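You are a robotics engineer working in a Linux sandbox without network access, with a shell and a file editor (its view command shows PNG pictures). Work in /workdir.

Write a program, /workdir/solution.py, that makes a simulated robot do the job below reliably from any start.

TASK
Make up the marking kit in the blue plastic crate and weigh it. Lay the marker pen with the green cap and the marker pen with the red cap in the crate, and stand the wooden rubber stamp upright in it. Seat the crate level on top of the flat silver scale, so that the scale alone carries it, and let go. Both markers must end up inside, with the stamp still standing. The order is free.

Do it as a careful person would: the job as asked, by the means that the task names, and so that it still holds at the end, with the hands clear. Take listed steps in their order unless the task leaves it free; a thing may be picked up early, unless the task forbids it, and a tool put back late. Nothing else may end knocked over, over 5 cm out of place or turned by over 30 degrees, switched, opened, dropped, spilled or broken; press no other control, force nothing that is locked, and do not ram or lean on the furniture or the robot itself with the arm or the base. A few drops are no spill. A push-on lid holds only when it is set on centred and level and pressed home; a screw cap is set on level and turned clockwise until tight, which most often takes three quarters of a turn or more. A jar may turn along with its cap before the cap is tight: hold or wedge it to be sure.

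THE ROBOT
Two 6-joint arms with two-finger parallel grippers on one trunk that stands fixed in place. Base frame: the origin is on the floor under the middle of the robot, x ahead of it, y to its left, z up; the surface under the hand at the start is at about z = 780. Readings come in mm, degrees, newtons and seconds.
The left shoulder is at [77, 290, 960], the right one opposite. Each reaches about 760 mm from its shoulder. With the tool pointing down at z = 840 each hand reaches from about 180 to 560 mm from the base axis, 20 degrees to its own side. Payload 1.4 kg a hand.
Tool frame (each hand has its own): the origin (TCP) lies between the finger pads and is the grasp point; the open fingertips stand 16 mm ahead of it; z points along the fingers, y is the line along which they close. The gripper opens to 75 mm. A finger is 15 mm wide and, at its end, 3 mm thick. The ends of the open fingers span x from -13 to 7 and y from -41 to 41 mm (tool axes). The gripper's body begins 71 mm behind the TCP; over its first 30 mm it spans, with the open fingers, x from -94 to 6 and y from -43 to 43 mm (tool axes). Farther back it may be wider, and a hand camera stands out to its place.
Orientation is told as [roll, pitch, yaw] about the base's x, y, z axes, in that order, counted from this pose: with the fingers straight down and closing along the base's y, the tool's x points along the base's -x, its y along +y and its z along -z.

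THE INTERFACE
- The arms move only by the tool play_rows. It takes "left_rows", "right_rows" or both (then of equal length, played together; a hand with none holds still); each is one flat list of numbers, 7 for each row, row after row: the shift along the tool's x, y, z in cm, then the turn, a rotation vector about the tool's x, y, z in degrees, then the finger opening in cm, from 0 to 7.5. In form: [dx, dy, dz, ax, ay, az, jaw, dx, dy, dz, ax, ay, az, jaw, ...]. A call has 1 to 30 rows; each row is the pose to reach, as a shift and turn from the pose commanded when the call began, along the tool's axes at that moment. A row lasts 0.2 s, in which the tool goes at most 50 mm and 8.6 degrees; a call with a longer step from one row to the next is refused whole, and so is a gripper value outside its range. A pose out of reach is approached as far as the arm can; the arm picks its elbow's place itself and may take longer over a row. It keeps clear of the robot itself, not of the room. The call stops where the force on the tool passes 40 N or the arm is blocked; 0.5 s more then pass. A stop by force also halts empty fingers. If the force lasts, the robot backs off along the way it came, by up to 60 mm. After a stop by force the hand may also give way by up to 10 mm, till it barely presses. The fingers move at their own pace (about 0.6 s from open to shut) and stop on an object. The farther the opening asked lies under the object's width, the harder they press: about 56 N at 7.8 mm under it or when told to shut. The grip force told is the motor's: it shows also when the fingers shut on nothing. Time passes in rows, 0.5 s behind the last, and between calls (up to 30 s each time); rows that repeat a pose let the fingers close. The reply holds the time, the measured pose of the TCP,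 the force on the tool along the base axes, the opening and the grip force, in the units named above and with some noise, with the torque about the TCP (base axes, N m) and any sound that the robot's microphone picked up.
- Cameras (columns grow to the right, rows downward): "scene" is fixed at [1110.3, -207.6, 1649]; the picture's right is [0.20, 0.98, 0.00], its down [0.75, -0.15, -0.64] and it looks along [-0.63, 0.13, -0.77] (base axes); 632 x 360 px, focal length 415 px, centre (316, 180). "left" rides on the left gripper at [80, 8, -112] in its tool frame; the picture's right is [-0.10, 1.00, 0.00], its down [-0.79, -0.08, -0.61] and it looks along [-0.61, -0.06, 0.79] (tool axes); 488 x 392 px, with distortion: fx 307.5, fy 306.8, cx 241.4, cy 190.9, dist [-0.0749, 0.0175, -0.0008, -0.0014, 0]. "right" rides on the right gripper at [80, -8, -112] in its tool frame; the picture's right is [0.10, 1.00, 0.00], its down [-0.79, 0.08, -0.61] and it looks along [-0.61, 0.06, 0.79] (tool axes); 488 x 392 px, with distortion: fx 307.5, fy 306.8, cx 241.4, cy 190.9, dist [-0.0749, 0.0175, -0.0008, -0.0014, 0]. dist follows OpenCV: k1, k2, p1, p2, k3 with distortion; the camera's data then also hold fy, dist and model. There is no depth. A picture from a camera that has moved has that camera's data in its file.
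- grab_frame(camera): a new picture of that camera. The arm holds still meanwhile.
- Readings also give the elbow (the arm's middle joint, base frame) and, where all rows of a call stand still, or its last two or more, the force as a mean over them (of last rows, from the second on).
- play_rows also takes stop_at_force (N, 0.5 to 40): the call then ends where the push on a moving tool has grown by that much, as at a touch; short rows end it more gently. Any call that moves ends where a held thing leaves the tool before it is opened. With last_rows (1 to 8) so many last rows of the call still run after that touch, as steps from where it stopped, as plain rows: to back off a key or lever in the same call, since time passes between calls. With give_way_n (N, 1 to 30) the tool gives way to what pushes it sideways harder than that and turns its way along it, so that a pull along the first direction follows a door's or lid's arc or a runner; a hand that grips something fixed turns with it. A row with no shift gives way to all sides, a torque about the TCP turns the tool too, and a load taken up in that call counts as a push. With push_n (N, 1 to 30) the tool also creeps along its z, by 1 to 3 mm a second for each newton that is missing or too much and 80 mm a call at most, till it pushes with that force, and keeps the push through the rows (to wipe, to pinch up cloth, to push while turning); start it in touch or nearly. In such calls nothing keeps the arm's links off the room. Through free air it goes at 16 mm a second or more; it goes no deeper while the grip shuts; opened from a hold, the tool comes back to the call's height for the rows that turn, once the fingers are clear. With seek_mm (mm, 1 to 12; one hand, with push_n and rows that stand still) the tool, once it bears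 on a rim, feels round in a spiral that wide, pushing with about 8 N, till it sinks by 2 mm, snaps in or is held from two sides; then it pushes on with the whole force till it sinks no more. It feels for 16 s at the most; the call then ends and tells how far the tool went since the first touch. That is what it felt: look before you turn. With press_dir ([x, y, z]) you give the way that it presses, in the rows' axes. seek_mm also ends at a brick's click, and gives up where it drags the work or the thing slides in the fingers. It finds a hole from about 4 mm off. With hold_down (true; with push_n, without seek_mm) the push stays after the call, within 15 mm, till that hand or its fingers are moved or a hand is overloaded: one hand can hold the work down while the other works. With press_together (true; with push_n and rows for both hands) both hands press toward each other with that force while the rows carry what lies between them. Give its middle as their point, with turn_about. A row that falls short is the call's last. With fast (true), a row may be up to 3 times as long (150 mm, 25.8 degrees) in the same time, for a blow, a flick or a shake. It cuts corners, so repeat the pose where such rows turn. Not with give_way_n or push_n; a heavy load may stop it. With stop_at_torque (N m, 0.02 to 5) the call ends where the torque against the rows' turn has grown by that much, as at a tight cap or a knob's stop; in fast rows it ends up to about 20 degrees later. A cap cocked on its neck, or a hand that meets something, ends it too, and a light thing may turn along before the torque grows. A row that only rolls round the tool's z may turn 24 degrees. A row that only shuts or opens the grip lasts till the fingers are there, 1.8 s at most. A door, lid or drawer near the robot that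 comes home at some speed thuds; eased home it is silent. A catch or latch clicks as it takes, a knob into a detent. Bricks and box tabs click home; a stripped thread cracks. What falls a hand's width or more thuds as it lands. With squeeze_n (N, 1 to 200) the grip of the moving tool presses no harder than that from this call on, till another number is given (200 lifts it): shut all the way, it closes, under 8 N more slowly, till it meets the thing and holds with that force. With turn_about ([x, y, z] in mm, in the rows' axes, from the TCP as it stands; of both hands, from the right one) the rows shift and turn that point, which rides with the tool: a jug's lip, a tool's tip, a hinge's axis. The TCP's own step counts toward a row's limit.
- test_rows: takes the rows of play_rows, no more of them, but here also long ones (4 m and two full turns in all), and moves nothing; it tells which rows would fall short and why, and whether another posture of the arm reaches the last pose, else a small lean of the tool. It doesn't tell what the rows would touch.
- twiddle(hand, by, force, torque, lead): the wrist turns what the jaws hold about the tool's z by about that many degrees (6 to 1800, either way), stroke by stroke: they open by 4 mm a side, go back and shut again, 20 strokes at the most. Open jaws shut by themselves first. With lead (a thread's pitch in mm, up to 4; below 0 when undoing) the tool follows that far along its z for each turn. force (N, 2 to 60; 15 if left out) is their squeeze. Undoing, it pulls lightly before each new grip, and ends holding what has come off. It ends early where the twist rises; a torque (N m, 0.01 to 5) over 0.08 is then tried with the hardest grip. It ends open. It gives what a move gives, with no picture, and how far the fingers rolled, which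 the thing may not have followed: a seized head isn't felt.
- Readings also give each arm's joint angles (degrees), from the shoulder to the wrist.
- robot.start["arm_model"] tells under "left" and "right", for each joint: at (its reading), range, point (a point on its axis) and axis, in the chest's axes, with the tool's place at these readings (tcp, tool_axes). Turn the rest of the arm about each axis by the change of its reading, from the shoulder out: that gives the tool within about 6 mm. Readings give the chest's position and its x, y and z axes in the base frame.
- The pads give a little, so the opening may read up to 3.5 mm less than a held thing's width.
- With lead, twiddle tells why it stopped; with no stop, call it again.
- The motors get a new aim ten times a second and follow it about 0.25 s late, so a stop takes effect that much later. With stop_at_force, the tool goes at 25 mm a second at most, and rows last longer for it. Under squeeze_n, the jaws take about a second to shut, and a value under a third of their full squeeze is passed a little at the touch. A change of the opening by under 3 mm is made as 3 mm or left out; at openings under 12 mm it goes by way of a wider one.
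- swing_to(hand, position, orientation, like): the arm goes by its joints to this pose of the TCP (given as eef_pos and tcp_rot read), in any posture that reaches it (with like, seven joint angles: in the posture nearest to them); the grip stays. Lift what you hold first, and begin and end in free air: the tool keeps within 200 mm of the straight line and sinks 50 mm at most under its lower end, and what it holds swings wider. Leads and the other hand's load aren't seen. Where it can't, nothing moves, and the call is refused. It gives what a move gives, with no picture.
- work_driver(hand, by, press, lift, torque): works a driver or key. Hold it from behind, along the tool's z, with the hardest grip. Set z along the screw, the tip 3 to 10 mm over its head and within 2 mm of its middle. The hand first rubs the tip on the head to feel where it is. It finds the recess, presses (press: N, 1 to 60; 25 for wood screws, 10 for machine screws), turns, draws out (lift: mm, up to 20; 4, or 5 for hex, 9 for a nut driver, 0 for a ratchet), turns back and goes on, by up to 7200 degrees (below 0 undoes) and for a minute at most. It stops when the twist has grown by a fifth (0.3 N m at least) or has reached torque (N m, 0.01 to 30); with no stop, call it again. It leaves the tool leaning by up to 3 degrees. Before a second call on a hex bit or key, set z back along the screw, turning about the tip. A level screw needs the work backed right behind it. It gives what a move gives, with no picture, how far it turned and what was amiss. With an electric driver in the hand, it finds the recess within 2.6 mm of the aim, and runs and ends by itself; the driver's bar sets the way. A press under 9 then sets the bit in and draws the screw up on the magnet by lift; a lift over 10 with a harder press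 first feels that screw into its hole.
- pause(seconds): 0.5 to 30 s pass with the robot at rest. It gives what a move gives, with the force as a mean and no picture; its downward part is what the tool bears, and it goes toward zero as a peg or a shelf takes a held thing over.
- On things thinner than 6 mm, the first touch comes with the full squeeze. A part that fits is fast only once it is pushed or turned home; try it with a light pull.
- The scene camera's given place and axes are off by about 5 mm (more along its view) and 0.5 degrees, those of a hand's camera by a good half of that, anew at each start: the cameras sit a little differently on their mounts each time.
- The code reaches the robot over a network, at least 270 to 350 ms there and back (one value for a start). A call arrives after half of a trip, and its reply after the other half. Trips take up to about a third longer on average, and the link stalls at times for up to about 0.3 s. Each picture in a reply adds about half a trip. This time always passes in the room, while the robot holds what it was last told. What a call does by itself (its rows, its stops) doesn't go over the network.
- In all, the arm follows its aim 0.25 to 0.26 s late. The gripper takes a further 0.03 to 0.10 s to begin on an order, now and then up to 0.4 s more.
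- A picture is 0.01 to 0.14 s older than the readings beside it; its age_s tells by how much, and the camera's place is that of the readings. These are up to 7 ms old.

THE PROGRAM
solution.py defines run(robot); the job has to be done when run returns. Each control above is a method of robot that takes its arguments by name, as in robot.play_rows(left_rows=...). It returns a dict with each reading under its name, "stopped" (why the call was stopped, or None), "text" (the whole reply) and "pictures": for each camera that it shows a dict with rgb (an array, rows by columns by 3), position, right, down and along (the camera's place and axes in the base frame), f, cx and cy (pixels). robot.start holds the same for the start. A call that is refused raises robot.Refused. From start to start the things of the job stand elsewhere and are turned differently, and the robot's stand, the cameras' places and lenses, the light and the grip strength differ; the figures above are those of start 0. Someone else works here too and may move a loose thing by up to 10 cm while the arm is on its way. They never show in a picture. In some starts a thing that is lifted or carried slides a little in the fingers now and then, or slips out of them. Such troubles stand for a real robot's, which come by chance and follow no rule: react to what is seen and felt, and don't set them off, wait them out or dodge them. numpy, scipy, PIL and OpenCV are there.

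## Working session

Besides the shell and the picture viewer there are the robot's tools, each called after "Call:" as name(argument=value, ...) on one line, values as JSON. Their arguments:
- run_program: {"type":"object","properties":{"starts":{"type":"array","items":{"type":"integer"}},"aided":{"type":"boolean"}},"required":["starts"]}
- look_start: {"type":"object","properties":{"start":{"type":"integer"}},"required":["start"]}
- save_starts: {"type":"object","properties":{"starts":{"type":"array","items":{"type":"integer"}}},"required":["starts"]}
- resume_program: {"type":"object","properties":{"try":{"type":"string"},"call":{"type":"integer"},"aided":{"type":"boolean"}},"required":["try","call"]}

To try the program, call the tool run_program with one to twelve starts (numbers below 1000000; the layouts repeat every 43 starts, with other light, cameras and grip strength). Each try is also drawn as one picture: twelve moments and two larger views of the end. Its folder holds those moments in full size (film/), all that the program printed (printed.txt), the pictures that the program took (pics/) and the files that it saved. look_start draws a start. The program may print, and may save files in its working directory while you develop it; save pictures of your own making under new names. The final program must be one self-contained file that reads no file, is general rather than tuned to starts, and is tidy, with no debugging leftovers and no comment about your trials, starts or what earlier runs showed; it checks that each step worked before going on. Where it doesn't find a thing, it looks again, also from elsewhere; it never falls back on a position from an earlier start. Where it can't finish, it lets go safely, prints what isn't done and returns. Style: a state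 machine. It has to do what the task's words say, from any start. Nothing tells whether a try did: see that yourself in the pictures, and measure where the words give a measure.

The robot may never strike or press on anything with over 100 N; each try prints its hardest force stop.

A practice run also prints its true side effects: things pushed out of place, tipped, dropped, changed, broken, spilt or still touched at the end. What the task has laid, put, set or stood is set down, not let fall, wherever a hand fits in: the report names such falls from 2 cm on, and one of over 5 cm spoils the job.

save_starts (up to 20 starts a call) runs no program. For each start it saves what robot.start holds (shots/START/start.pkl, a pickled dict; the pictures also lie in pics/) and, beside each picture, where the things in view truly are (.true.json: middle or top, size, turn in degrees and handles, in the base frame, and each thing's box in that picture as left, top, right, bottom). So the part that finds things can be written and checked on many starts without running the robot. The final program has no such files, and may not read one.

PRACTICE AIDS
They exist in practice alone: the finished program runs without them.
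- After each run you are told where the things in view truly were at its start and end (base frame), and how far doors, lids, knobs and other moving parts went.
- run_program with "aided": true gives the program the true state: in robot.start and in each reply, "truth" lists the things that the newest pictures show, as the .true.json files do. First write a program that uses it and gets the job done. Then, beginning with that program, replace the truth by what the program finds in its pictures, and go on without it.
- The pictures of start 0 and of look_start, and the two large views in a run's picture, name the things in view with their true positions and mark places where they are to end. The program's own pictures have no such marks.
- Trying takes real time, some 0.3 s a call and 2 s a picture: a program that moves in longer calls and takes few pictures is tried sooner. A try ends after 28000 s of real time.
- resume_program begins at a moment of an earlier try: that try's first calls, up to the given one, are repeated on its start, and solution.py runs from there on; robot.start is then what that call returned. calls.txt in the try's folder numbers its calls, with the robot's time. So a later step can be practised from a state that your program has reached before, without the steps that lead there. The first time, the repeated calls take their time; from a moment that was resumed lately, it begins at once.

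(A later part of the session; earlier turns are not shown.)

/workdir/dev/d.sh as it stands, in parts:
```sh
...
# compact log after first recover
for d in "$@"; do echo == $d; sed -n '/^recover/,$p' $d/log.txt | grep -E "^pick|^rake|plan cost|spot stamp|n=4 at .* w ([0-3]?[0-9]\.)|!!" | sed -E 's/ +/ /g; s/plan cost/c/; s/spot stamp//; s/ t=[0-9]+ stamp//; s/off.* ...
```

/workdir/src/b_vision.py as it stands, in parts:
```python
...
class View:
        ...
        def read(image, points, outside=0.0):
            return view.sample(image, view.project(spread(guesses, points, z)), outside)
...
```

Call:
run_program(starts=[3,0,4,6,8,9,11,13,15,17], aided=true)

```text
start 3: the program ran to its end; ended at 348 s after 156 calls; force stops 0; side effects: none; picture: runs/023_start3/film.png
truly, at the start (base frame, mm): marker pen middle [423.0, -257.0, 789.0], turned -44.0 degrees; route crate top [576.0, 2.0, 792.0], turned 0.0 degrees; marker pen middle [772.0, 311.0, 789.0], turned -79.0 degrees; rubber stamp middle [426.0, 348.0, 819.0], turned 111.0 degrees; plastic crate middle [576.0, 2.0, 865.0], turned 0.0 degrees; kitchen scale middle [671.0, -290.0, 789.0], turned 89.0 degrees
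truly, at the end (base frame, mm): marker pen middle [671.0, -286.0, 818.0], turned 135.0 degrees; route crate top [665.0, -284.0, 810.0], turned 0.0 degrees; marker pen middle [558.0, -297.0, 819.0], turned -107.0 degrees; rubber stamp middle [693.0, -248.0, 849.0], turned -167.0 degrees; plastic crate middle [665.0, -284.0, 883.0], turned 0.0 degrees; kitchen scale middle [671.0, -290.0, 789.0], turned 89.0 degrees
truly, parts that move: kitchen scale tare button slides from 0 (shut) to 2 (open) mm: -0 at the start, -0 to -0 on the way, -0 at the end; print key slides from 0 (shut) to 3 (open) mm: -0 at the start, -0 to -0 on the way, -0 at the end; printer lid turns from 0 (shut) to 105 (open) degrees: -0 at the start, -0 to -0 on the way, -0 at the end
Done: the kit is in the crate, and the crate on the scale.
calls 156 pics 40 clock 347.0 setbacks 0

start 0: the program ran to its end; ended at 308 s after 148 calls; force stops 0; side effects: none; picture: runs/023_start0/film.png
truly, at the start (base frame, mm): marker pen middle [373.0, -314.0, 789.0], turned 159.0 degrees; route crate top [616.0, -50.0, 792.0], turned 0.0 degrees; marker pen middle [564.0, 260.0, 789.0], turned -67.0 degrees; rubber stamp middle [397.0, 147.0, 819.0], turned -112.0 degrees; plastic crate middle [616.0, -50.0, 865.0], turned 0.0 degrees; kitchen scale middle [610.0, -350.0, 789.0], turned -92.0 degrees; kitchen scale tare button middle [517.0, -414.0, 799.0], slid to -0.0 (shut 0.0, open 2.0)
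truly, at the end (base frame, mm): marker pen middle [724.0, -216.0, 820.0], turned -5.0 degrees; route crate top [608.0, -333.0, 810.0], turned -1.0 degrees; marker pen middle [509.0, -314.0, 819.0], turned -72.0 degrees; rubber stamp middle [604.0, -229.0, 849.0], turned 32.0 degrees; plastic crate middle [608.0, -333.0, 883.0], turned -1.0 degrees; kitchen scale middle [610.0, -350.0, 789.0], turned -92.0 degrees
truly, parts that move: kitchen scale tare button slides from 0 (shut) to 2 (open) mm: -0 at the start, -0 to -0 on the way, -0 at the end; print key slides from 0 (shut) to 3 (open) mm: -0 at the start, -0 to -0 on the way, -0 at the end; printer lid turns from 0 (shut) to 105 (open) degrees: -0 at the start, -0 to -0 on the way, -0 at the end
Done: the kit is in the crate, and the crate on the scale.
calls 148 pics 40 clock 306.8 setbacks 0

start 4: the program ran to its end; ended at 287 s after 142 calls; force stops 0; side effects: none; picture: runs/023_start4/film.png
truly, at the start (base frame, mm): marker pen middle [351.0, -249.0, 789.0], turned -99.0 degrees; route crate top [608.0, 0.0, 792.0], turned 0.0 degrees; marker pen middle [635.0, 300.0, 789.0], turned -25.0 degrees; rubber stamp middle [417.0, 218.0, 819.0], turned -175.0 degrees; plastic crate middle [608.0, 0.0, 865.0], turned 0.0 degrees; kitchen scale middle [608.0, -270.0, 789.0], turned 90.0 degrees
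truly, at the end (base frame, mm): marker pen middle [556.0, -200.0, 819.0], turned -75.0 degrees; route crate top [606.0, -265.0, 810.0], turned 0.0 degrees; marker pen middle [484.0, -200.0, 820.0], turned -89.0 degrees; rubber stamp middle [628.0, -147.0, 849.0], turned -180.0 degrees; plastic crate middle [606.0, -265.0, 883.0], turned 0.0 degrees; kitchen scale middle [608.0, -270.0, 789.0], turned 90.0 degrees
truly, parts that move: print key slides from 0 (shut) to 3 (open) mm: -0 at the start, -0 to -0 on the way, -0 at the end; printer lid turns from 0 (shut) to 105 (open) degrees: -0 at the start, -0 to -0 on the way, -0 at the end
Done: the kit is in the crate, and the crate on the scale.
calls 142 pics 38 clock 286.3 setbacks 0

start 6: the program ran to its end; ended at 275 s after 127 calls; force stops 0; side effects: none; picture: runs/023_start6/film.png
truly, at the start (base frame, mm): marker pen middle [375.0, -203.0, 789.0], turned 109.0 degrees; route crate top [566.0, 106.0, 792.0], turned 0.0 degrees; marker pen middle [600.0, 325.0, 789.0], turned 0.0 degrees; rubber stamp middle [513.0, 422.0, 819.0], turned 103.0 degrees; plastic crate middle [566.0, 106.0, 865.0], turned 0.0 degrees; kitchen scale middle [579.0, -199.0, 789.0], turned 75.0 degrees
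truly, at the end (base frame, mm): marker pen middle [603.0, -94.0, 818.0], turned -145.0 degrees; route crate top [584.0, -182.0, 810.0], turned -1.0 degrees; marker pen middle [463.0, -224.0, 820.0], turned -89.0 degrees; rubber stamp middle [533.0, -117.0, 849.0], turned 59.0 degrees; plastic crate middle [583.0, -182.0, 883.0], turned -1.0 degrees; kitchen scale middle [579.0, -199.0, 789.0], turned 75.0 degrees
truly, parts that move: print key slides from 0 (shut) to 3 (open) mm: -0 at the start, -0 to -0 on the way, -0 at the end; printer lid turns from 0 (shut) to 105 (open) degrees: -0 at the start, -0 to -0 on the way, -0 at the end
Done: the kit is in the crate, and the crate on the scale.
calls 127 pics 35 clock 274.7 setbacks 0

start 8: the program ran to its end; ended at 264 s after 120 calls; force stops 0; side effects: none; picture: runs/023_start8/film.png
truly, at the start (base frame, mm): marker pen middle [384.0, -144.0, 789.0], turned -115.0 degrees; route crate top [510.0, 103.0, 792.0], turned 0.0 degrees; marker pen middle [562.0, 291.0, 789.0], turned -179.0 degrees; rubber stamp middle [333.0, 426.0, 819.0], turned 171.0 degrees; plastic crate middle [510.0, 103.0, 865.0], turned 0.0 degrees; kitchen scale middle [562.0, -213.0, 789.0], turned 91.0 degrees; wrapped parcel middle [665.0, -427.0, 812.0], turned -89.0 degrees
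truly, at the end (base frame, mm): marker pen middle [541.0, -118.0, 818.0], turned -166.0 degrees; route crate top [566.0, -174.0, 810.0], turned 1.0 degrees; marker pen middle [459.0, -109.0, 818.0], turned -103.0 degrees; rubber stamp middle [554.0, -75.0, 849.0], turned 55.0 degrees; plastic crate middle [566.0, -174.0, 883.0], turned 1.0 degrees; kitchen scale middle [562.0, -213.0, 789.0], turned 91.0 degrees
truly, parts that move: kitchen scale tare button slides from 0 (shut) to 2 (open) mm: -0 at the start, -0 to -0 on the way, -0 at the end; printer lid turns from 0 (shut) to 105 (open) degrees: -0 at the start, -0 to -0 on the way, -0 at the end
Done: the kit is in the crate, and the crate on the scale.
calls 120 pics 32 clock 263.2 setbacks 0

start 9: the program ran to its end; ended at 357 s after 159 calls; force stops 0; side effects: none; picture: runs/023_start9/film.png
truly, at the start (base frame, mm): marker pen middle [380.0, -239.0, 789.0], turned -68.0 degrees; route crate top [560.0, 102.0, 792.0], turned 0.0 degrees; marker pen middle [600.0, 332.0, 789.0], turned 0.0 degrees; rubber stamp middle [561.0, 410.0, 819.0], turned -91.0 degrees; plastic crate middle [560.0, 102.0, 865.0], turned 0.0 degrees; kitchen scale middle [665.0, -215.0, 789.0], turned 84.0 degrees
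truly, at the end (base frame, mm): marker pen middle [645.0, -48.0, 818.0], turned -178.0 degrees; route crate top [653.0, -173.0, 810.0], turned 1.0 degrees; marker pen middle [553.0, -169.0, 819.0], turned -75.0 degrees; rubber stamp middle [639.0, -200.0, 849.0], turned 90.0 degrees; plastic crate middle [653.0, -173.0, 883.0], turned 1.0 degrees; kitchen scale middle [665.0, -215.0, 789.0], turned 84.0 degrees
truly, parts that move: kitchen scale tare button slides from 0 (shut) to 2 (open) mm: -0 at the start, -0 to 2 on the way, 2 at the end; print key slides from 0 (shut) to 3 (open) mm: -0 at the start, -0 to -0 on the way, -0 at the end; printer lid turns from 0 (shut) to 105 (open) degrees: -0 at the start, -0 to -0 on the way, -0 at the end; void key slides from 0 (shut) to 3 (open) mm: -0 at the start, -0 to -0 on the way, -0 at the end
Setback in pick: the left arm was stopped: stopped in row 6 (left hand): the held thing left the tool; the commanded pose is now the measured one
Setback in rake: the stamp is out of reach
Done: the kit is in the crate, and the crate on the scale.
calls 159 pics 43 clock 356.5 setbacks 2

start 11: the program ran to its end; ended at 251 s after 121 calls; force stops 0; side effects: none; picture: runs/023_start11/film.png
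truly, at the start (base frame, mm): marker pen middle [340.0, -309.0, 789.0], turned -90.0 degrees; route crate top [510.0, -39.0, 792.0], turned 0.0 degrees; marker pen middle [574.0, 185.0, 789.0], turned 7.0 degrees; rubber stamp middle [510.0, 270.0, 819.0], turned -179.0 degrees; plastic crate middle [510.0, -39.0, 865.0], turned 0.0 degrees; kitchen scale middle [501.0, -342.0, 789.0], turned 13.0 degrees; kitchen scale tare button middle [588.0, -414.0, 799.0], slid to -0.0 (shut 0.0, open 2.0)
truly, at the end (base frame, mm): marker pen middle [508.0, -246.0, 818.0], turned 120.0 degrees; marker pen middle [399.0, -335.0, 818.0], turned -72.0 degrees; rubber stamp middle [572.0, -246.0, 849.0], turned -178.0 degrees; plastic crate middle [508.0, -317.0, 883.0], turned 0.0 degrees; kitchen scale middle [501.0, -342.0, 789.0], turned 13.0 degrees
truly, parts that move: kitchen scale tare button slides from 0 (shut) to 2 (open) mm: -0 at the start, -0 to 2 on the way, 2 at the end; print key slides from 0 (shut) to 3 (open) mm: -0 at the start, -0 to -0 on the way, -0 at the end; printer lid turns from 0 (shut) to 105 (open) degrees: -0 at the start, -0 to -0 on the way, -0 at the end
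Done: the kit is in the crate, and the crate on the scale.
calls 121 pics 33 clock 250.6 setbacks 0

start 13: the program ran to its end; ended at 273 s after 127 calls; force stops 0; side effects: none; picture: runs/023_start13/film.png
truly, at the start (base frame, mm): marker pen middle [397.0, -267.0, 789.0], turned -90.0 degrees; route crate top [560.0, 60.0, 792.0], turned 0.0 degrees; marker pen middle [650.0, 301.0, 789.0], turned -99.0 degrees; rubber stamp middle [489.0, 324.0, 819.0], turned -131.0 degrees; plastic crate middle [560.0, 60.0, 865.0], turned 0.0 degrees; kitchen scale middle [549.0, -229.0, 789.0], turned -93.0 degrees; kitchen scale tare button middle [455.0, -292.0, 799.0], slid to -0.0 (shut 0.0, open 2.0)
truly, at the end (base frame, mm): marker pen middle [541.0, -132.0, 818.0], turned 177.0 degrees; route crate top [555.0, -228.0, 810.0], turned -1.0 degrees; marker pen middle [430.0, -239.0, 820.0], turned 94.0 degrees; rubber stamp middle [588.0, -110.0, 849.0], turned 179.0 degrees; plastic crate middle [555.0, -228.0, 883.0], turned -1.0 degrees; kitchen scale middle [549.0, -229.0, 789.0], turned -93.0 degrees
truly, parts that move: kitchen scale tare button slides from 0 (shut) to 2 (open) mm: -0 at the start, -0 to 2 on the way, 2 at the end; printer lid turns from 0 (shut) to 105 (open) degrees: -0 at the start, -0 to -0 on the way, -0 at the end
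Done: the kit is in the crate, and the crate on the scale.
calls 127 pics 34 clock 272.0 setbacks 0

start 15: the program ran to its end; ended at 417 s after 184 calls; force stops 0; side effects: none; picture: runs/023_start15/film.png
truly, at the start (base frame, mm): marker pen middle [347.0, -370.0, 789.0], turned -73.0 degrees; route crate top [510.0, -4.0, 792.0], turned 0.0 degrees; marker pen middle [686.0, 210.0, 789.0], turned 153.0 degrees; rubber stamp middle [435.0, 243.0, 819.0], turned -58.0 degrees; plastic crate middle [510.0, -4.0, 865.0], turned 0.0 degrees; kitchen scale middle [595.0, -285.0, 789.0], turned 85.0 degrees
truly, at the end (base frame, mm): marker pen middle [573.0, -151.0, 818.0], turned 180.0 degrees; route crate top [590.0, -276.0, 810.0], turned -1.0 degrees; marker pen middle [448.0, -329.0, 819.0], turned 78.0 degrees; rubber stamp middle [657.0, -228.0, 849.0], turned 177.0 degrees; plastic crate middle [589.0, -276.0, 883.0], turned -1.0 degrees; kitchen scale middle [595.0, -285.0, 789.0], turned 85.0 degrees
truly, parts that move: print key slides from 0 (shut) to 3 (open) mm: -0 at the start, -0 to -0 on the way, -0 at the end; kitchen scale tare button slides from 0 (shut) to 2 (open) mm: -0 at the start, -0 to 2 on the way, 2 at the end; printer lid turns from 0 (shut) to 105 (open) degrees: -0 at the start, -0 to -0 on the way, -0 at the end
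Setback in carry: the left arm was stopped: stopped in row 8 (left hand): the held thing left the tool; the commanded pose is now the measured one
Done: the kit is in the crate, and the crate on the scale.
calls 184 pics 44 clock 416.0 setbacks 1

start 17: the program ran to its end; ended at 254 s after 120 calls; force stops 0; side effects: none; picture: runs/023_start17/film.png
truly, at the start (base frame, mm): marker pen middle [325.0, -293.0, 789.0], turned 142.0 degrees; route crate top [460.0, 90.0, 792.0], turned 0.0 degrees; marker pen middle [500.0, 320.0, 789.0], turned 0.0 degrees; rubber stamp middle [369.0, 307.0, 819.0], turned -52.0 degrees; plastic crate middle [460.0, 90.0, 865.0], turned 0.0 degrees; kitchen scale middle [515.0, -217.0, 789.0], turned -176.0 degrees; kitchen scale tare button middle [441.0, -132.0, 799.0], slid to -0.0 (shut 0.0, open 2.0); wrapped parcel middle [615.0, -440.0, 812.0], turned -89.0 degrees
truly, at the end (base frame, mm): marker pen middle [562.0, -117.0, 818.0], turned -26.0 degrees; marker pen middle [490.0, -74.0, 820.0], turned -2.0 degrees; rubber stamp middle [611.0, -89.0, 849.0], turned -13.0 degrees; plastic crate middle [523.0, -198.0, 883.0], turned -2.0 degrees; kitchen scale middle [515.0, -217.0, 789.0], turned -176.0 degrees; print key middle [575.0, 570.0, 871.0], slid to -0.0 (shut 0.0, open 3.0)
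truly, parts that move: kitchen scale tare button slides from 0 (shut) to 2 (open) mm: -0 at the start, -0 to -0 on the way, -0 at the end; print key slides from 0 (shut) to 3 (open) mm: -0 at the start, -0 to -0 on the way, -0 at the end; printer lid turns from 0 (shut) to 105 (open) degrees: -0 at the start, -0 to -0 on the way, -0 at the end
Done: the kit is in the crate, and the crate on the scale.
calls 120 pics 32 clock 253.0 setbacks 0
```

```bash
cd /workdir; cat > dev/slide.py <<'P'
import sys,re,numpy as np
for d in sys.argv[1:]:
    L=open(d+'/log.txt').read();a,b=L[:L.rindex('raise_crate')],L[L.rindex('raise_crate'):]
    def loc(t,last):
        s=re.findall(r'spot stamp.*true \[(.*?)\]',t);c=re.findall(r'crate \[(.*?)\] err \[(.*?)\]',t)[-1]
        c0=np.array(c[0].split(),float);e=np.array(c[1].split(),float);p=np.array(s[-1].split(),float)[:2]-c0[:2]+e[:2];y=np.radians(c0[2])
        return -np.sin(y)*p[0]+np.cos(y)*p[1]
    T=re.findall(r'tilt (\d+) scale .* stamp (\d+)',b)
    print(d[6:].replace('_start','s'),'y %d>%d'%(loc(a[:a.rindex('grip_crate')],0),loc(b,1)),'lean',max(int(t[0]) for t in T),'st',max(int(t[1]) for t in T),end='; ')
P
python3 dev/slide.py runs/023_* runs/022_*; echo; awk '/STOPPED/{f=1} f' runs/023_start9/log.txt | grep -E "^(pick|rake|search|set_down)|spot stamp|plan cost|!!" | head -12 | cut -c1-100 | sed -E 's/ t=[0-9]+//; s/^ +//' | tr '\n' ';'
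```

```text
23s0 y 77>104 lean 14 st 14; 23s11 y 37>70 lean 14 st 14; 23s13 y 42>119 lean 15 st 15; 23s15 y 41>49 lean 14 st 14; 23s17 y 17>113 lean 14 st 14; 23s3 y 30>36 lean 12 st 12; 23s4 y 27>117 lean 16 st 16; 23s6 y 57>64 lean 13 st 13; 23s8 y 41>98 lean 14 st 14; 23s9 y -33>-26 lean 14 st 14; 22s10 y 6>9 lean 10 st 10; 22s12 y 48>51 lean 10 st 10; 22s16 y 325>28 lean 7 st 7; 22s28 y 29>68 lean 10 st 10; 22s3 y 146>31 lean 9 st 9; 22s5 y -25>-24 lean 11 st 11; 22s7 y 28>32 lean 10 st 10; 
!! Setback('the left arm was stopped: stopped in row 6 (left hand): the held thing left the tool;;spot stamp 0.80 [555 411 780] yaw 101 up 1.0 err [-6 1] 12 | true [561 410 819] tilt 0;pick #46 red;plan cost 5.1 tilt 24 into=True tool [625 337 795] l sq40 roll 7;set_down #60 ;plan cost 0.6 tilt 23 at [-100 0 21];spot stamp 0.79 [555 412 780] yaw 94 up 1.0 err [-6 2] 5 | true [561 410 819] tilt 0;pick #69 stamp;plan cost 7.3 tilt 9 into=True tool [554 413 798] l sq40 roll 5;spot stamp 0.89 [562 415 780] yaw 91 up 1.0 err [1 5] 2 | true [561 410 819] tilt 0;spot stamp 0.87 [560 415 780] yaw 88 up 1.0 err [-1 5] -1 | true [561 410 819] tilt 0;set_down #83 ;
```

```bash
cd /workdir; awk '/^set_down #83/{f=1} f' runs/023_start9/log.txt | grep -E "^(pick|rake|search|set_down|grip|check|survey)|spot stamp|plan cost|!!|pic l" | head -24 | cut -c1-100 | sed -E 's/ t=[0-9]+//; s/^ +//; s/spot stamp//; s/ tilt 0$//' | tr '\n' ';'; grep -E "^(rake|pick|search)" runs/023_start9/log.txt | tr '\n' ';'
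```

```text
set_down #83 ;plan cost 6.5 tilt 18 at [-20 -40 12];#89 pic left; 0.80 [546 79 823] yaw 88 up -0.3 IN err [-0 -27] -0 | true [545 68 831];survey #89 ;grip_crate #92 ;survey #107 ;rake #110 stamp;!! Setback('the stamp is out of reach');survey #111 ;search #112 stamp;#114 pic left; 0.93 [454 92 792] yaw 87 up 1.0 IN err [11 -0] 1 | true [443 92 831];grip_crate #114 ;survey #149 ;check_kit #152 ; 0.91 [641 -190 810] yaw 94 up 1.0 IN err [2 10] 4 | true [639 -200 849];survey #156 ;pick #5 t=10 green;pick #30 t=68 red;pick #46 t=107 red;pick #69 t=158 stamp;rake #110 t=256 stamp;search #112 t=261 stamp;
```

```bash
cd /workdir; ls; wc -l src/*.py; cat src/a_head.py; cat dev/build.sh; cat dev/s.sh
```

```text
dev
log.txt
pics
runs
shots
solution.py
src
start0
  124 src/a_head.py
  361 src/b_vision.py
  226 src/c_motion.py
  351 src/d_plan.py
  542 src/e_job.py
 1604 total
"""Make up the marking kit in the blue crate and seat the crate on the scale.

Lengths are in mm and angles in radians, in the robot's base frame, unless a name says otherwise.
"""
import copy
from dataclasses import dataclass, field

import cv2
import numpy as np
from scipy import ndimage, optimize
from scipy.spatial.transform import Rotation

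TABLE = 780.0
UP = np.array([0.0, 0.0, 1.0])
CRATE_HALF = np.array([200.0, 150.0])
CRATE_HEIGHT, CRATE_FLOOR, CRATE_WALL = 170.0, 12.0, 12.0
SCALE_HALF, SCALE_HEIGHT = np.array([120.0, 105.0]), 18.0
PARCEL_HALF, PARCEL_HEIGHT = np.array([112.0, 60.0]), 64.0
LABEL_HALF = np.array([75.0, 50.0])
PEN_HALF, PEN_RADIUS = 67.5, 9.0
KNOB_HEIGHT, KNOB_RADIUS = 61.0, 17.0
rad = np.radians
LEAST_DIP = rad(12)


# ---------------------------------------------------------------- geometry

def turn(axis, angle):
    """Rotation matrix (or a stack of them) about the axis 'x', 'y' or 'z'."""
    angle = np.asarray(angle, float)
    k = 'xyz'.index(axis)
    i, j = (k + 1) % 3, (k + 2) % 3
    matrix = np.zeros(angle.shape + (3, 3))
    matrix[..., k, k] = 1
    matrix[..., i, i] = matrix[..., j, j] = np.cos(angle)
    matrix[..., j, i], matrix[..., i, j] = np.sin(angle), -np.sin(angle)
    return matrix


def wrap(angle, period=2 * np.pi):
    return (angle + period / 2) % period - period / 2


def unit(vector):
    return vector / np.linalg.norm(vector, axis=-1, keepdims=True)


def grid(*axes):
    """All combinations of the given values, one in each row."""
    return np.stack(np.meshgrid(*axes, indexing='ij'), -1).reshape(-1, len(axes)).astype(float)


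@dataclass
class Pose:
    p: np.ndarray
    R: np.ndarray = field(default_factory=lambda: np.eye(3))

    @staticmethod
    def flat(x, y, z, yaw=0.0):
        return Pose(np.array([x, y, z], float), turn('z', yaw))

    @property
    def yaw(self):
        return float(np.arctan2(self.R[1, 0], self.R[0, 0]))

    def to_base(self, points):
        return np.asarray(points, float) @ self.R.T + self.p

    def to_local(self, points):
        return (np.asarray(points, float) - self.p) @ self.R

    def inverse(self):
        return Pose(-self.p @ self.R, self.R.T)

    def shifted(self, shift):
        return Pose(self.p + shift, self.R)

    def __matmul__(self, other):
        return Pose(self.to_base(other.p), self.R @ other.R)

    def angle_to(self, other):
        return float(Rotation.from_matrix(self.R.T @ other.R).magnitude())

    def line_to(self, other, step, step_angle=rad(6)):
        """Poses on the straight way to another pose, this one left out."""
        spin = Rotation.from_matrix(self.R.T @ other.R).as_rotvec()
        count = int(max(np.linalg.norm(other.p - self.p) / step, np.linalg.norm(spin) / step_angle)) + 1
        return [Pose(self.p + share * (other.p - self.p), self.R @ Rotation.from_rotvec(share * spin).as_matrix())
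                for share in np.arange(1, count + 1) / count]


@dataclass
class Box:
    pose: Pose
    half: np.ndarray

    @staticmethod
    def standing(foot, half, height):
        return Box(foot @ Pose(UP * height / 2), np.array([half[0], half[1], height / 2]))

    def distance(self, points):
        """Signed distance of points from the box."""
        beyond = np.abs(self.pose.to_local(points)) - self.half
        return np.linalg.norm(np.maximum(beyond, 0), axis=-1) + np.minimum(beyond.max(-1), 0)


def outline(half, corner, spacing):
    """Points round a rounded rectangle, and the outward normal at each."""
    points, normals = [], []
    for quarter in range(4):
        along, across = (half[1], half[0]) if quarter % 2 == 0 else half
        spin = turn('z', quarter * np.pi / 2)[:2, :2]
        for offset in np.linspace(corner - along, along - corner, int(2 * (along - corner) / spacing) + 1):
            points.append(spin @ [across, offset])
            normals.append(spin @ [1.0, 0.0])
        diagonal = np.sqrt([0.5, 0.5])
        points.append(spin @ ([across - corner, along - corner] + corner * diagonal))
        normals.append(spin @ diagonal)
    return np.array(points), np.array(normals)


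def at_height(points, z):
    return np.concatenate([points, np.full(points.shape[:-1] + (1,), float(z))], -1)

#!/bin/bash
cd /workdir
python3 - "$1" <<'P'
import sys
parts=[open(f'src/{f}.py').read().strip('\n') for f in 'a_head b_vision c_motion d_plan e_job'.split()]
if sys.argv[1]=='dev':parts.append(open('dev/hook.py').read().strip('\n'))
open('solution.py','w').write('\n\n\n'.join(parts)+'\n')
P
python3 -c "import solution" && wc -l solution.py
#!/bin/bash
# short summary of logs: dev/s.sh runs/009*
for d in "$@"; do echo "== $d"; grep -E "^[a-z]|!!|STOPPED|SHORT|plan cost|thud|sound" $d/log.txt | grep -vE "^(choose|survey|begin|carry|draw_crate|lower_crate|raise_crate)" | sed -E 's/ t=[0-9]+//; s/^ +//; s/plan cost/c/; s/into=True tool//; s/into=False tool/RELAY/' | tr '\n' ';' | cut -c1-1500; echo; done
```

```bash
cd /workdir; cat src/e_job.py
```

```text
# ---------------------------------------------------------------- the job

ROBOT_PLATE = Box(Pose(np.array([60.0, 0.0, 865.0])), np.array([110.0, 440.0, 30.0]))
PARKED = {side: Pose(*forward(side, rad([40 * sign, -25, 105, 75, 90, 0]))[:2]) for side, sign in SIDES.items()}
YAWS = rad(np.arange(0, 360, 15))
CRATE_SPOTS = grid(np.arange(-140, 61, 20), np.arange(-100, 101, 20), [CRATE_FLOOR], YAWS)
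BEST_SPOTS = {'green': (0, -55), 'red': (-100, -15), 'stamp': (-10, 55)}
EASY, FAIR, FAR = 6.0, 13.0, 635.0
MOST_TRIES, MOST_RELAYS, MOST_GRIPS, MOST_SETBACKS, MOST_STEPS = 16, 4, 7, 18, 300


def backed(tool, distance):
    return tool @ Pose(-distance * UP)


@dataclass
class Sighting:
    pose: Pose = None
    score: float = 0.0
    inside: bool = False


@dataclass
class Move:
    thing: Thing
    side: str
    grasp: Choice
    into_crate: bool
    cost: float


def best_sighting(sightings):
    return max((seen for seen in sightings if seen.score > 0.25), key=lambda seen: seen.score, default=Sighting())


class Job:
    """The state machine: each state is a method that returns the next state."""

    def __init__(self, robot):
        self.robot = robot
        self.arms = {side: Arm(robot, side) for side in SIDES}
        self.things = [Pen('green'), Pen('red'), Stamp('stamp')]
        self.stand = self.scale = self.goal = None
        self.parcels = []
        self.near_edge, self.left_edge = np.inf, -np.inf
        self.arm = self.thing = self.move = self.hold = self.landing = None
        self.to_scale = self.checked = False
        self.setbacks = self.crate_grips = 0

    def run(self):
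        state = self.begin
        for _ in range(MOST_STEPS):
            try:
                state = state()
            except (Setback, self.robot.Refused) as trouble:
                print(f'Setback in {state.__name__}: {trouble}')
                self.setbacks += 1
                state = self.recover if self.setbacks < MOST_SETBACKS else self.finish
            if state is None:
                return
        self.finish()

    # ---- what is known

    @property
    def crate(self):
        return crate_pose(self.stand, self.scale)

    @property
    def seated(self):
        return (self.stand is not None and self.scale is not None and abs(self.stand[3]) < rad(3)
                and support_margin(self.scale, self.stand[:2]) > 45 and parcel_gap(self.stand[None], self.parcels)[0] > 4)

    @property
    def waiting(self):
        return [thing for thing in self.things if (thing.fell or not thing.packed) and thing.tries < MOST_TRIES]

    def over_crate(self, place, margin=-CRATE_WALL):
        return bool((np.abs(self.crate.to_local(place)[:2]) < CRATE_HALF + margin).all())

    def floor_at(self, place, inside):
        if inside:
            return self.crate.to_base([*self.crate.to_local(place)[:2], CRATE_FLOOR])[2]
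        return TABLE + SCALE_HEIGHT * (self.scale is not None and support_margin(self.scale, place[:2]) > 0)

    def fixtures(self):
        """The robot's plate, the scale, the parcels, and the part of the bench that is not known to be clear."""
        boxes = [ROBOT_PLATE] + self.parcels
        if self.scale is not None:
            boxes.append(Box.standing(self.scale, SCALE_HALF, SCALE_HEIGHT))
        if np.isfinite(self.left_edge):
            boxes += [Box.standing(Pose.flat(760, self.left_edge + beyond + 200, TABLE), [250, 200], height)
                      for beyond, height in ((75, 105), (200, 230))]
        return boxes

    def obstacles(self, without=None):
        walls = crate_walls(self.crate) if self.stand is not None else []
        return self.fixtures() + walls + [t.box() for t in self.things if t.pose is not None and t is not without]

    def side_for(self, place):
        return 'left' if place[1] > np.clip(self.stand[1], -60, 60) else 'right'

    # ---- looking

    def overview(self, reply=None):
        """A picture of the scene camera, with what the arms cover marked as unseen."""
        view = View((reply or self.robot.grab_frame(camera='scene'))['pictures']['scene'])
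        for side, arm in self.arms.items():
            view.hide(*body_balls(side, arm.joints, arm.width, arm.load))
        return view

    def find_crate(self, view, held_lean=None):
        """Bring the crate's stand up to date. Returns how far it lies from the one known before."""
        stand = fit_crate(view, self.scale, held_lean or 0.0, self.stand)
        if stand is not None and held_lean is None and (lean := resting_lean(stand, self.scale)):
            stand = fit_crate(view, self.scale, lean, stand)
        if stand is None:
            raise Setback('the crate is not in sight')
        change = np.inf if self.stand is None else np.linalg.norm((stand - self.stand)[:3] * [1, 1, 200])
        self.stand = stand
        for thing in self.things:
            if thing.in_crate is not None:
                thing.pose = self.crate @ thing.in_crate
        return change

    def crate_moved(self):
        """Whether the scene camera shows the crate elsewhere than it was; an arm may hide it."""
        try:
            return self.find_crate(self.overview()) > 15
        except Setback:
            return False

    def find_scale(self, view):
        """Bring the scale and the parcel beside it up to date; if the crate should cover it, it has to show clearly."""
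        crate = Box.standing(self.crate, CRATE_HALF, CRATE_HEIGHT)
        covered = self.scale is not None and crate.distance(self.scale.p + 30 * UP) < 70
        middle = np.array([620.0, -270, TABLE]) if self.scale is None else self.scale.p - [0, 150 * covered, 0]
        scale, score = fit_plate(view, SCALE_HALF, TABLE + SCALE_HEIGHT, middle, 270 if self.scale is None else 160, crate)
        if score > (0.48 if covered else 0.36):
            self.scale = scale
            label, score = fit_plate(view, LABEL_HALF, TABLE + PARCEL_HEIGHT, scale.p + [100, -250, 0], 150, crate, bright=True)
            if score > 0.3:
                self.parcels = [Box.standing(label, PARCEL_HALF, PARCEL_HEIGHT)]
            elif not self.parcels:
                self.parcels = [Box.standing(Pose.flat(*scale.p[:2] + [100, -210], TABLE), PARCEL_HALF, PARCEL_HEIGHT)]

    def spot(self, thing, view):
        """A thing as a picture shows it, on whatever carries it there."""
        eye, rim = view.pose.p, self.crate.p[2] + CRATE_HEIGHT
        sightings = []
        for pixel in thing.blobs(view):
            place = view.on_plane(pixel, TABLE + 30)[0]
            entry = eye + np.clip((eye[2] - rim) / (eye[2] - place[2]), 0, 1) * (place - eye)
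            inside = self.over_crate(place) or self.over_crate(entry)
            if len(sightings) < 4 and (not inside or self.over_crate(place, 50)):
                unscreened = view.screened(crate_walls(self.crate), place)
                sightings.append(Sighting(*thing.fit(unscreened, pixel, self.floor_at(place, inside)), inside))
        return best_sighting(sightings)

    def record(self, thing, seen):
        thing.pose, thing.score = seen.pose or thing.pose, seen.score
        thing.in_crate = self.crate.inverse() @ seen.pose if thing.sure and seen.inside else None
        if thing.sure and not seen.inside:
            if not thing.fell:
                self.near_edge = min(self.near_edge, seen.pose.p[0])
            if seen.pose.p[0] > 470:
                self.left_edge = max(self.left_edge, thing.balls(seen.pose)[:, 1].max() + (0 if thing.fell else 9))

    def look_at(self, point):
        """A hand camera's picture of a point, or None if no hand can take one."""
        side = self.side_for(point)
        choice = plan_look(side, point, self.obstacles(), crate_walls(self.crate))
        if not np.isfinite(choice.cost):
            return None
        arm = self.take_turn(side)
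        arm.reach(choice.tool, self.obstacles())
        return arm.look()

    # ---- moving

    def park(self, arm):
        if np.linalg.norm(arm.pose.p - PARKED[arm.side].p) > 60:
            arm.reach(PARKED[arm.side], self.obstacles())
            arm.settle_at(PARKED[arm.side])

    def take_turn(self, side):
        """Clear the other arm away and give the work to this one."""
        self.park(self.arms[OTHER[side]])
        self.arm = self.arms[side]
        return self.arm

    def room_for(self, side, thing, into_crate):
        """Where a thing may go: across the crate, or on the bench near the arm and in line with it."""
        if into_crate:
            spots = np.column_stack([self.crate.to_base(CRATE_SPOTS[:, :3]), CRATE_SPOTS[:, 3] + self.stand[2]])
            costs = ((CRATE_SPOTS[:, :2] - BEST_SPOTS[thing.name]) ** 2).sum(-1) / 90 ** 2 + np.cos(CRATE_SPOTS[:, 3]) ** 2 / 2
            return Room(spots, costs, thing.landings)
        across = self.stand[1] + SIDES[side] * np.arange(240, 421, 30)
        spots = grid(max(self.near_edge + 50, 400) + np.arange(0, 121, 30), across, [TABLE], YAWS)
        x, y = (spots[:, :2] - shoulder(side)[:2]).T
        costs = ((np.hypot(x, y) - 380) / 110) ** 2 + np.sin(spots[:, 3] - np.arctan2(y, x)) ** 2
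        return Room(spots, costs, thing.landings + thing.rests)

    def best_move(self, thing):
        """The easiest way to move a thing: straight into the crate, or first to a handier place."""
        def transfer(side, what, into_crate):
            grasp, landing = plan_transfer(side, what, self.room_for(side, thing, into_crate), self.obstacles(thing))
            return Move(thing, side, grasp, into_crate, grasp.cost), landing

        near, moves = self.side_for(thing.pose.p), []
        for side in (near, OTHER[near]):
            moves.append(transfer(side, thing, True)[0])
            if moves[-1].cost < EASY:
                return moves[-1]
        if thing.relays < MOST_RELAYS:
            relay, landing = transfer(near, thing, False)
            if np.isfinite(relay.cost):
                moved = copy.copy(thing)
                moved.pose = landing.thing
                relay.cost = 2 + 0.8 * relay.cost + min(transfer(near, moved, True)[0].cost, 20)
                moves.append(relay)
        return min(moves, key=lambda move: move.cost)

    def close_in(self, arm, thing, tool):
        """Near a tool pose by stages, keeping it true to the thing as the hand's camera sees it.

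        Returns the corrected pose, or None if the thing is not where it was planned for.
        """
        planned, score = thing.pose, 0.0
        for distance in (thing.hover - 38, 17):
            seen = self.spot(thing, arm.look())
            if seen.pose is None:
                thing.score = 0
                return None
            change = seen.pose @ planned.inverse()
            now = Pose(seen.pose.p, turn('z', wrap(change.yaw, np.pi if thing.upright else 2 * np.pi)) @ planned.R)
            elsewhere = change.R[2, 2] < 0.95 or np.linalg.norm(now.p - thing.pose.p) > 45 or now.angle_to(thing.pose) > rad(20)
            if seen.score > score - 0.12:
                tool, planned, score = now @ planned.inverse() @ tool, now, seen.score
            if elsewhere or inverse(arm.side, tool.p, tool.R)[1] < -rad(2):
                self.record(thing, seen)
                return None
            arm.nudge(backed(tool, distance), 12)
        thing.pose = planned
        return tool

    def take_hold(self, arm, tool, grasp, loose):
        """Go down to a tool pose and grip without pressing; a slanted hand goes the last bit with narrowed fingers."""
        last_bit = abs(tool.R[2, 1]) * (arm.jaw - loose) / 2
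        arm.nudge(tool.shifted((last_bit - (1 if grasp.on_floor else 5)) * UP), 6)
        if grasp.on_floor:
            arm.feel_down()
        if last_bit > 2:
            arm.ease()
            arm.set_jaw(loose, squeeze_n=grasp.squeeze)
            arm.shift(-(last_bit + 6) * UP, 5)
        arm.ease()
        arm.set_jaw(0.0, squeeze_n=grasp.squeeze)

    def plan_push(self, thing):
        """The way to rake a thing to a handier place, as (side, tool pose, push), or None."""
        near, floor = self.side_for(thing.pose.p), self.floor_at(thing.pose.p, thing.in_crate is not None)
        for side in (near, OTHER[near]):
            choice, push = plan_rake(side, near, thing, floor, self.obstacles(thing), self.near_edge)
            if push is not None:
                return side, choice.tool, push
        return None

    # ---- states: getting to know the bench

    def begin(self):
        self.find_crate(self.overview(self.robot.start))
        self.near_edge, self.left_edge = self.stand[0] - 170, self.stand[1] + 230
        return self.survey

    def survey(self):
        for arm in self.arms.values():
            self.park(arm)
        view = self.overview()
        self.find_crate(view)
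        self.find_scale(view)
        for thing in self.things:
            if thing.in_crate is None:
                seen = self.spot(thing, view)
                moved = (thing.sure and seen.score > thing.sure_score
                         and np.linalg.norm(thing.middle(seen.pose) - thing.middle(thing.pose)) > 35)
                if moved or seen.score > thing.score:
                    self.record(thing, seen)
        return self.choose

    def search(self):
        """Look for the thing with the hand cameras: where it seemed to be, then round the crate and in it."""
        thing = self.thing
        first = -1 if thing.name == 'green' else 1
        beside = [(x, sign * y, 0) for sign in (first, -first) for x, y in ((-150, 260), (50, 260), (-60, 400))]
        points = list(self.crate.to_base(beside[:3] + [(-70, 0, 0), (80, 0, 0)] + beside[3:] + [(-270, 0, 0)]))
        for point in ([thing.pose.p] if thing.pose is not None else []) + points:
            view = self.look_at(point)
            seen = self.spot(thing, view) if view else Sighting()
            if seen.score > thing.sure_score:
                self.record(thing, seen)
                return self.choose
        thing.tries += 5
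        raise Setback(f'{thing.title} is not to be found')

    def search_scale(self):
        for point in self.crate.to_base([(0, -320, 0), (-100, -380, 0), (80, -380, 0)]):
            view = self.look_at(point)
            if view:
                self.find_scale(view)
            if self.scale is not None:
                return self.choose
        raise Setback('the scale is not to be found')

    def choose(self):
        """Decide what comes next: a search, a thing to move, or the crate."""
        if self.scale is None:
            return self.search_scale
        waiting = self.waiting
        for self.thing in waiting:
            if not self.thing.sure:
                return self.search
        if not waiting:
            if self.seated or self.crate_grips >= MOST_GRIPS:
                return self.finish if self.checked else self.check_kit
            self.to_scale, self.goal = True, seat_for_crate(self.scale, self.parcels, self.stand[2])
            return self.grip_crate
        loads = [(self.side_for(thing.pose.p), thing) for thing in waiting]
        if overreach(self.stand, loads) > 35 and self.crate_grips < 3 and not self.to_scale:
            self.goal = stand_within_reach(self.stand, loads, self.fixtures(), self.near_edge)
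            if overreach(self.goal, loads) < overreach(self.stand, loads) - 20:
                return self.grip_crate
        return self.choose_thing

    def choose_thing(self):
        """Take the first thing that is fairly easy to move, or else the easiest; rather rake one that is hard to get."""
        self.checked = False
        moves = []
        for thing in self.waiting:
            moves.append(self.best_move(thing))
            if moves[-1].cost < FAIR:
                break
        move = self.move = min(moves, key=lambda move: move.cost)
        thing = self.thing = move.thing
        if not np.isfinite(move.cost):
            return self.rake
        far = np.linalg.norm((thing.pose.p - shoulder(move.side))[:2]) > FAR
        slanted = abs(move.grasp.tool.R[2, 1]) > 0.2
        hard = thing.misses >= 2 or (far and slanted and thing.tries < MOST_TRIES / 2)
        return self.rake if hard and self.plan_push(thing) else self.pick

    # ---- states: the markers and the stamp

    def rake(self):
        """Push a thing to a handier place with the shut fingers."""
        thing, plan = self.thing, self.plan_push(self.thing)
        thing.tries, thing.misses = thing.tries + (1 if plan else 6), 0
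        if plan is None:
            thing.score = 0
            raise Setback(f'{thing.title} is out of reach')
        side, tool, push = plan
        arm = self.take_turn(side)
        arm.set_jaw(0.0, squeeze_n=20)
        arm.reach(tool.shifted(45 * UP), self.obstacles())
        arm.nudge(tool, 8)
        if thing.in_crate is None:
            arm.feel_down()
            arm.shift(-9 * UP)
        thing.pose, thing.score = thing.pose.shifted(0.7 * push), 0
        arm.move(arm.aim.shifted(push), 6)
        arm.shift(55 * UP - 10 * unit(push), 20)
        thing.in_crate = None
        return self.survey

    def pick(self):
        thing, grasp = self.thing, self.move.grasp
        thing.tries += 1
        arm = self.take_turn(self.move.side)
        arm.set_jaw(thing.jaw)
        arm.reach(backed(grasp.tool, thing.hover), self.obstacles())
        tool = self.close_in(arm, thing, grasp.tool)
        if tool is None:
            thing.misses += 0.5
            return self.choose
        self.take_hold(arm, tool, grasp, thing.widths[1] + 6)
        if not thing.fits(arm.width):
            thing.misses += 1
            raise Setback(f'the fingers did not get {thing.title} ({arm.width:.0f} mm)')
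        self.hold = grasp.tool.inverse() @ grasp.thing
        arm.load = thing.balls(self.hold)
        thing.pose = thing.in_crate = None
        thing.score = 0
        arm.shift(10 * UP - 45 * arm.pose.R[:, 2])
        return self.carry

    def carry(self):
        """Bring the held thing over its place, with a last look at the crate before the hand goes in."""
        arm, thing, into_crate = self.arm, self.thing, self.move.into_crate
        self.landing = plan_set_down(arm.side, thing, self.hold, self.room_for(arm.side, thing, into_crate), self.obstacles())
        if not np.isfinite(self.landing.cost):
            raise Setback(f'there is no room to set down {thing.title}')
        way = arm.way_to(self.landing.tool.shifted(40 * UP), self.obstacles())
        outside = [i for i, pose in enumerate(way) if into_crate and pose.p[2] > TABLE + CRATE_HEIGHT + 60]
        if outside:
            arm.follow(way[:outside[-1] + 1])
            way = way[outside[-1] + 1:]
            if self.crate_moved():
                return self.carry
        arm.follow(way)
        if not thing.fits(arm.width):
            raise Setback(f'{thing.title} has slipped')
        return self.set_down

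    def set_down(self):
        arm, thing, tool = self.arm, self.thing, self.landing.tool
        arm.nudge(tool.shifted(14 * UP), 10)
        arm.nudge(tool.shifted(-5 * UP), 4)
        arm.load, thing.pose, thing.fell = NO_LOAD, self.landing.thing, False
        thing.relays += not self.move.into_crate
        arm.ease()
        arm.set_jaw(thing.jaw - 8)
        arm.shift(thing.retreat(tool.R))
        self.record(thing, self.spot(thing, arm.look()))
        return self.survey

    # ---- states: the crate

    def grip_crate(self):
        """Pinch the crate's right wall."""
        self.crate_grips += 1
        self.checked = False
        arm = self.take_turn('right')
        grip = plan_crate_grip('right', self.stand, self.goal, self.scale, self.fixtures())
        if not np.isfinite(grip.cost):
            raise Setback('the crate is out of reach')
        tool = self.crate @ grip.tool
        arm.set_jaw(WIDE_OPEN)
        arm.reach(tool.shifted(wall_retreat(tool.R) + 10 * self.crate.R[:, 1]), self.obstacles())
        if self.crate_moved():
            return self.survey
        for share in (0.7, 0.25, 0):
            arm.nudge(tool.shifted(share * wall_retreat(tool.R)), 8)
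        arm.set_jaw(0.0, squeeze_n=200)
        if not 5 < arm.width < 18:
            raise Setback(f'the fingers did not get the wall of the crate ({arm.width:.0f} mm)')
        self.crate_moved()
        self.hold = self.crate.inverse() @ arm.pose
        return self.raise_crate if self.to_scale else self.draw_crate

    def haul(self, stand, step):
        """Change the hand's aim by what the held crate lacks of a stand, and see where that has brought it."""
        arm, (_, _, yaw, lean) = self.arm, self.stand
        grip = crate_pose([*stand[:2], yaw, stand[3]], self.scale).to_base(self.hold.p)
        lack = grip - [*self.crate.to_base(self.hold.p)[:2], arm.pose.p[2]]
        twist = np.clip(0.7 * (stand[2] - yaw), -rad(4), rad(4)) * (arm.aim.angle_to(arm.pose) < rad(10))
        spin = turn('z', yaw + twist) @ turn('x', lean - stand[3]) @ turn('z', -yaw)
        arm.move(Pose(arm.aim.p + lack, spin @ arm.aim.R), step)
        if not 5 < arm.width < 18:
            raise Setback('the crate has slipped')
        self.stand[3] = stand[3]
        self.find_crate(self.overview(), stand[3])
        return grip[2] - arm.pose.p[2]

    def raise_crate(self):
        """Tip the crate up till its right side is well above the scale."""
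        for _ in range(4):
            if self.haul(drawn_stand(self.stand, self.goal, 0), 5) < 5:
                return self.draw_crate
        raise Setback('the crate does not come up')

    def draw_crate(self):
        for _ in range(9):
            way = np.linalg.norm((self.goal - self.stand)[:2])
            if way < 13:
                break
            stand = drawn_stand(self.stand, self.goal, min(0.8 + way / 400, 75 / way))
            stand[2:] = self.goal[2], stand[3] * self.to_scale
            self.haul(stand, 8)
        return self.lower_crate

    def lower_crate(self):
        arm = self.arm
        for lean in rad([6, 3, 0, 0]) if self.to_scale else []:
            lack = self.haul(np.append((self.stand + 0.7 * (self.goal - self.stand))[:3], lean), 3)
            if (lack > -4 and not lean) or arm.pose.p[2] > arm.aim.p[2] + 4:
                break
        arm.ease()
        arm.set_jaw(WIDE_OPEN)
        arm.shift(wall_retreat(arm.pose.R))
        return self.survey

    # ---- states: the end

    def check_kit(self):
        """See that each thing is still in the seated crate as it should be."""
        views = []
        for thing in [thing for thing in reversed(self.things) if thing.packed]:
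            seen = best_sighting(self.spot(thing, view) for view in views)
            if seen.score < thing.sure_score + 0.1:
                views.append(self.look_at(thing.pose.p) or self.overview())
                seen = self.spot(thing, views[-1])
            self.record(thing, seen)
        self.checked = True
        return self.survey

    def recover(self):
        """Let go of whatever is held, get the hands clear, and look again."""
        if self.stand is None:
            return self.begin
        if self.arm is not None:
            self.let_go(self.arm)
        return self.survey

    def let_go(self, arm):
        """Lower a held thing till it touches, open the fingers and draw back."""
        if len(arm.load):
            thing, floor = self.thing, self.floor_at(arm.pose.p, self.over_crate(arm.pose.p))
            thing.pose, thing.fell = Pose.flat(*arm.pose.p[:2], floor), not thing.fits(arm.width)
            if not thing.fell:
                lowest = min(arm.pose.to_base(arm.load[:, :3])[:, 2] - arm.load[:, 3])
                arm.play(arm.aim.line_to(arm.pose.shifted((floor - lowest) * UP), 5), stop_at_force=20)
        arm.load = NO_LOAD
        arm.set_jaw(max(arm.jaw, 60.0))
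        if arm.pose.p[2] < TABLE + CRATE_HEIGHT + 25:
            arm.play(arm.aim.line_to(arm.pose.shifted(wall_retreat(arm.pose.R)), 10))

    def finish(self):
        for arm in self.arms.values():
            try:
                if arm is self.arm and arm.jaw == 0:
                    self.let_go(arm)
                self.park(arm)
            except (Setback, self.robot.Refused) as trouble:
                print(f'The {arm.side} arm stays where it is: {trouble}')
        lacking = [f'{thing.title} is not in the crate as it should be' for thing in self.things if not thing.packed]
        lacking += [] if self.seated else ['the crate is not seated on the scale']
        print('Not done: ' + '; '.join(lacking) if lacking else 'Done: the kit is in the crate, and the crate on the scale.')


def run(robot):
    Job(robot).run()
```

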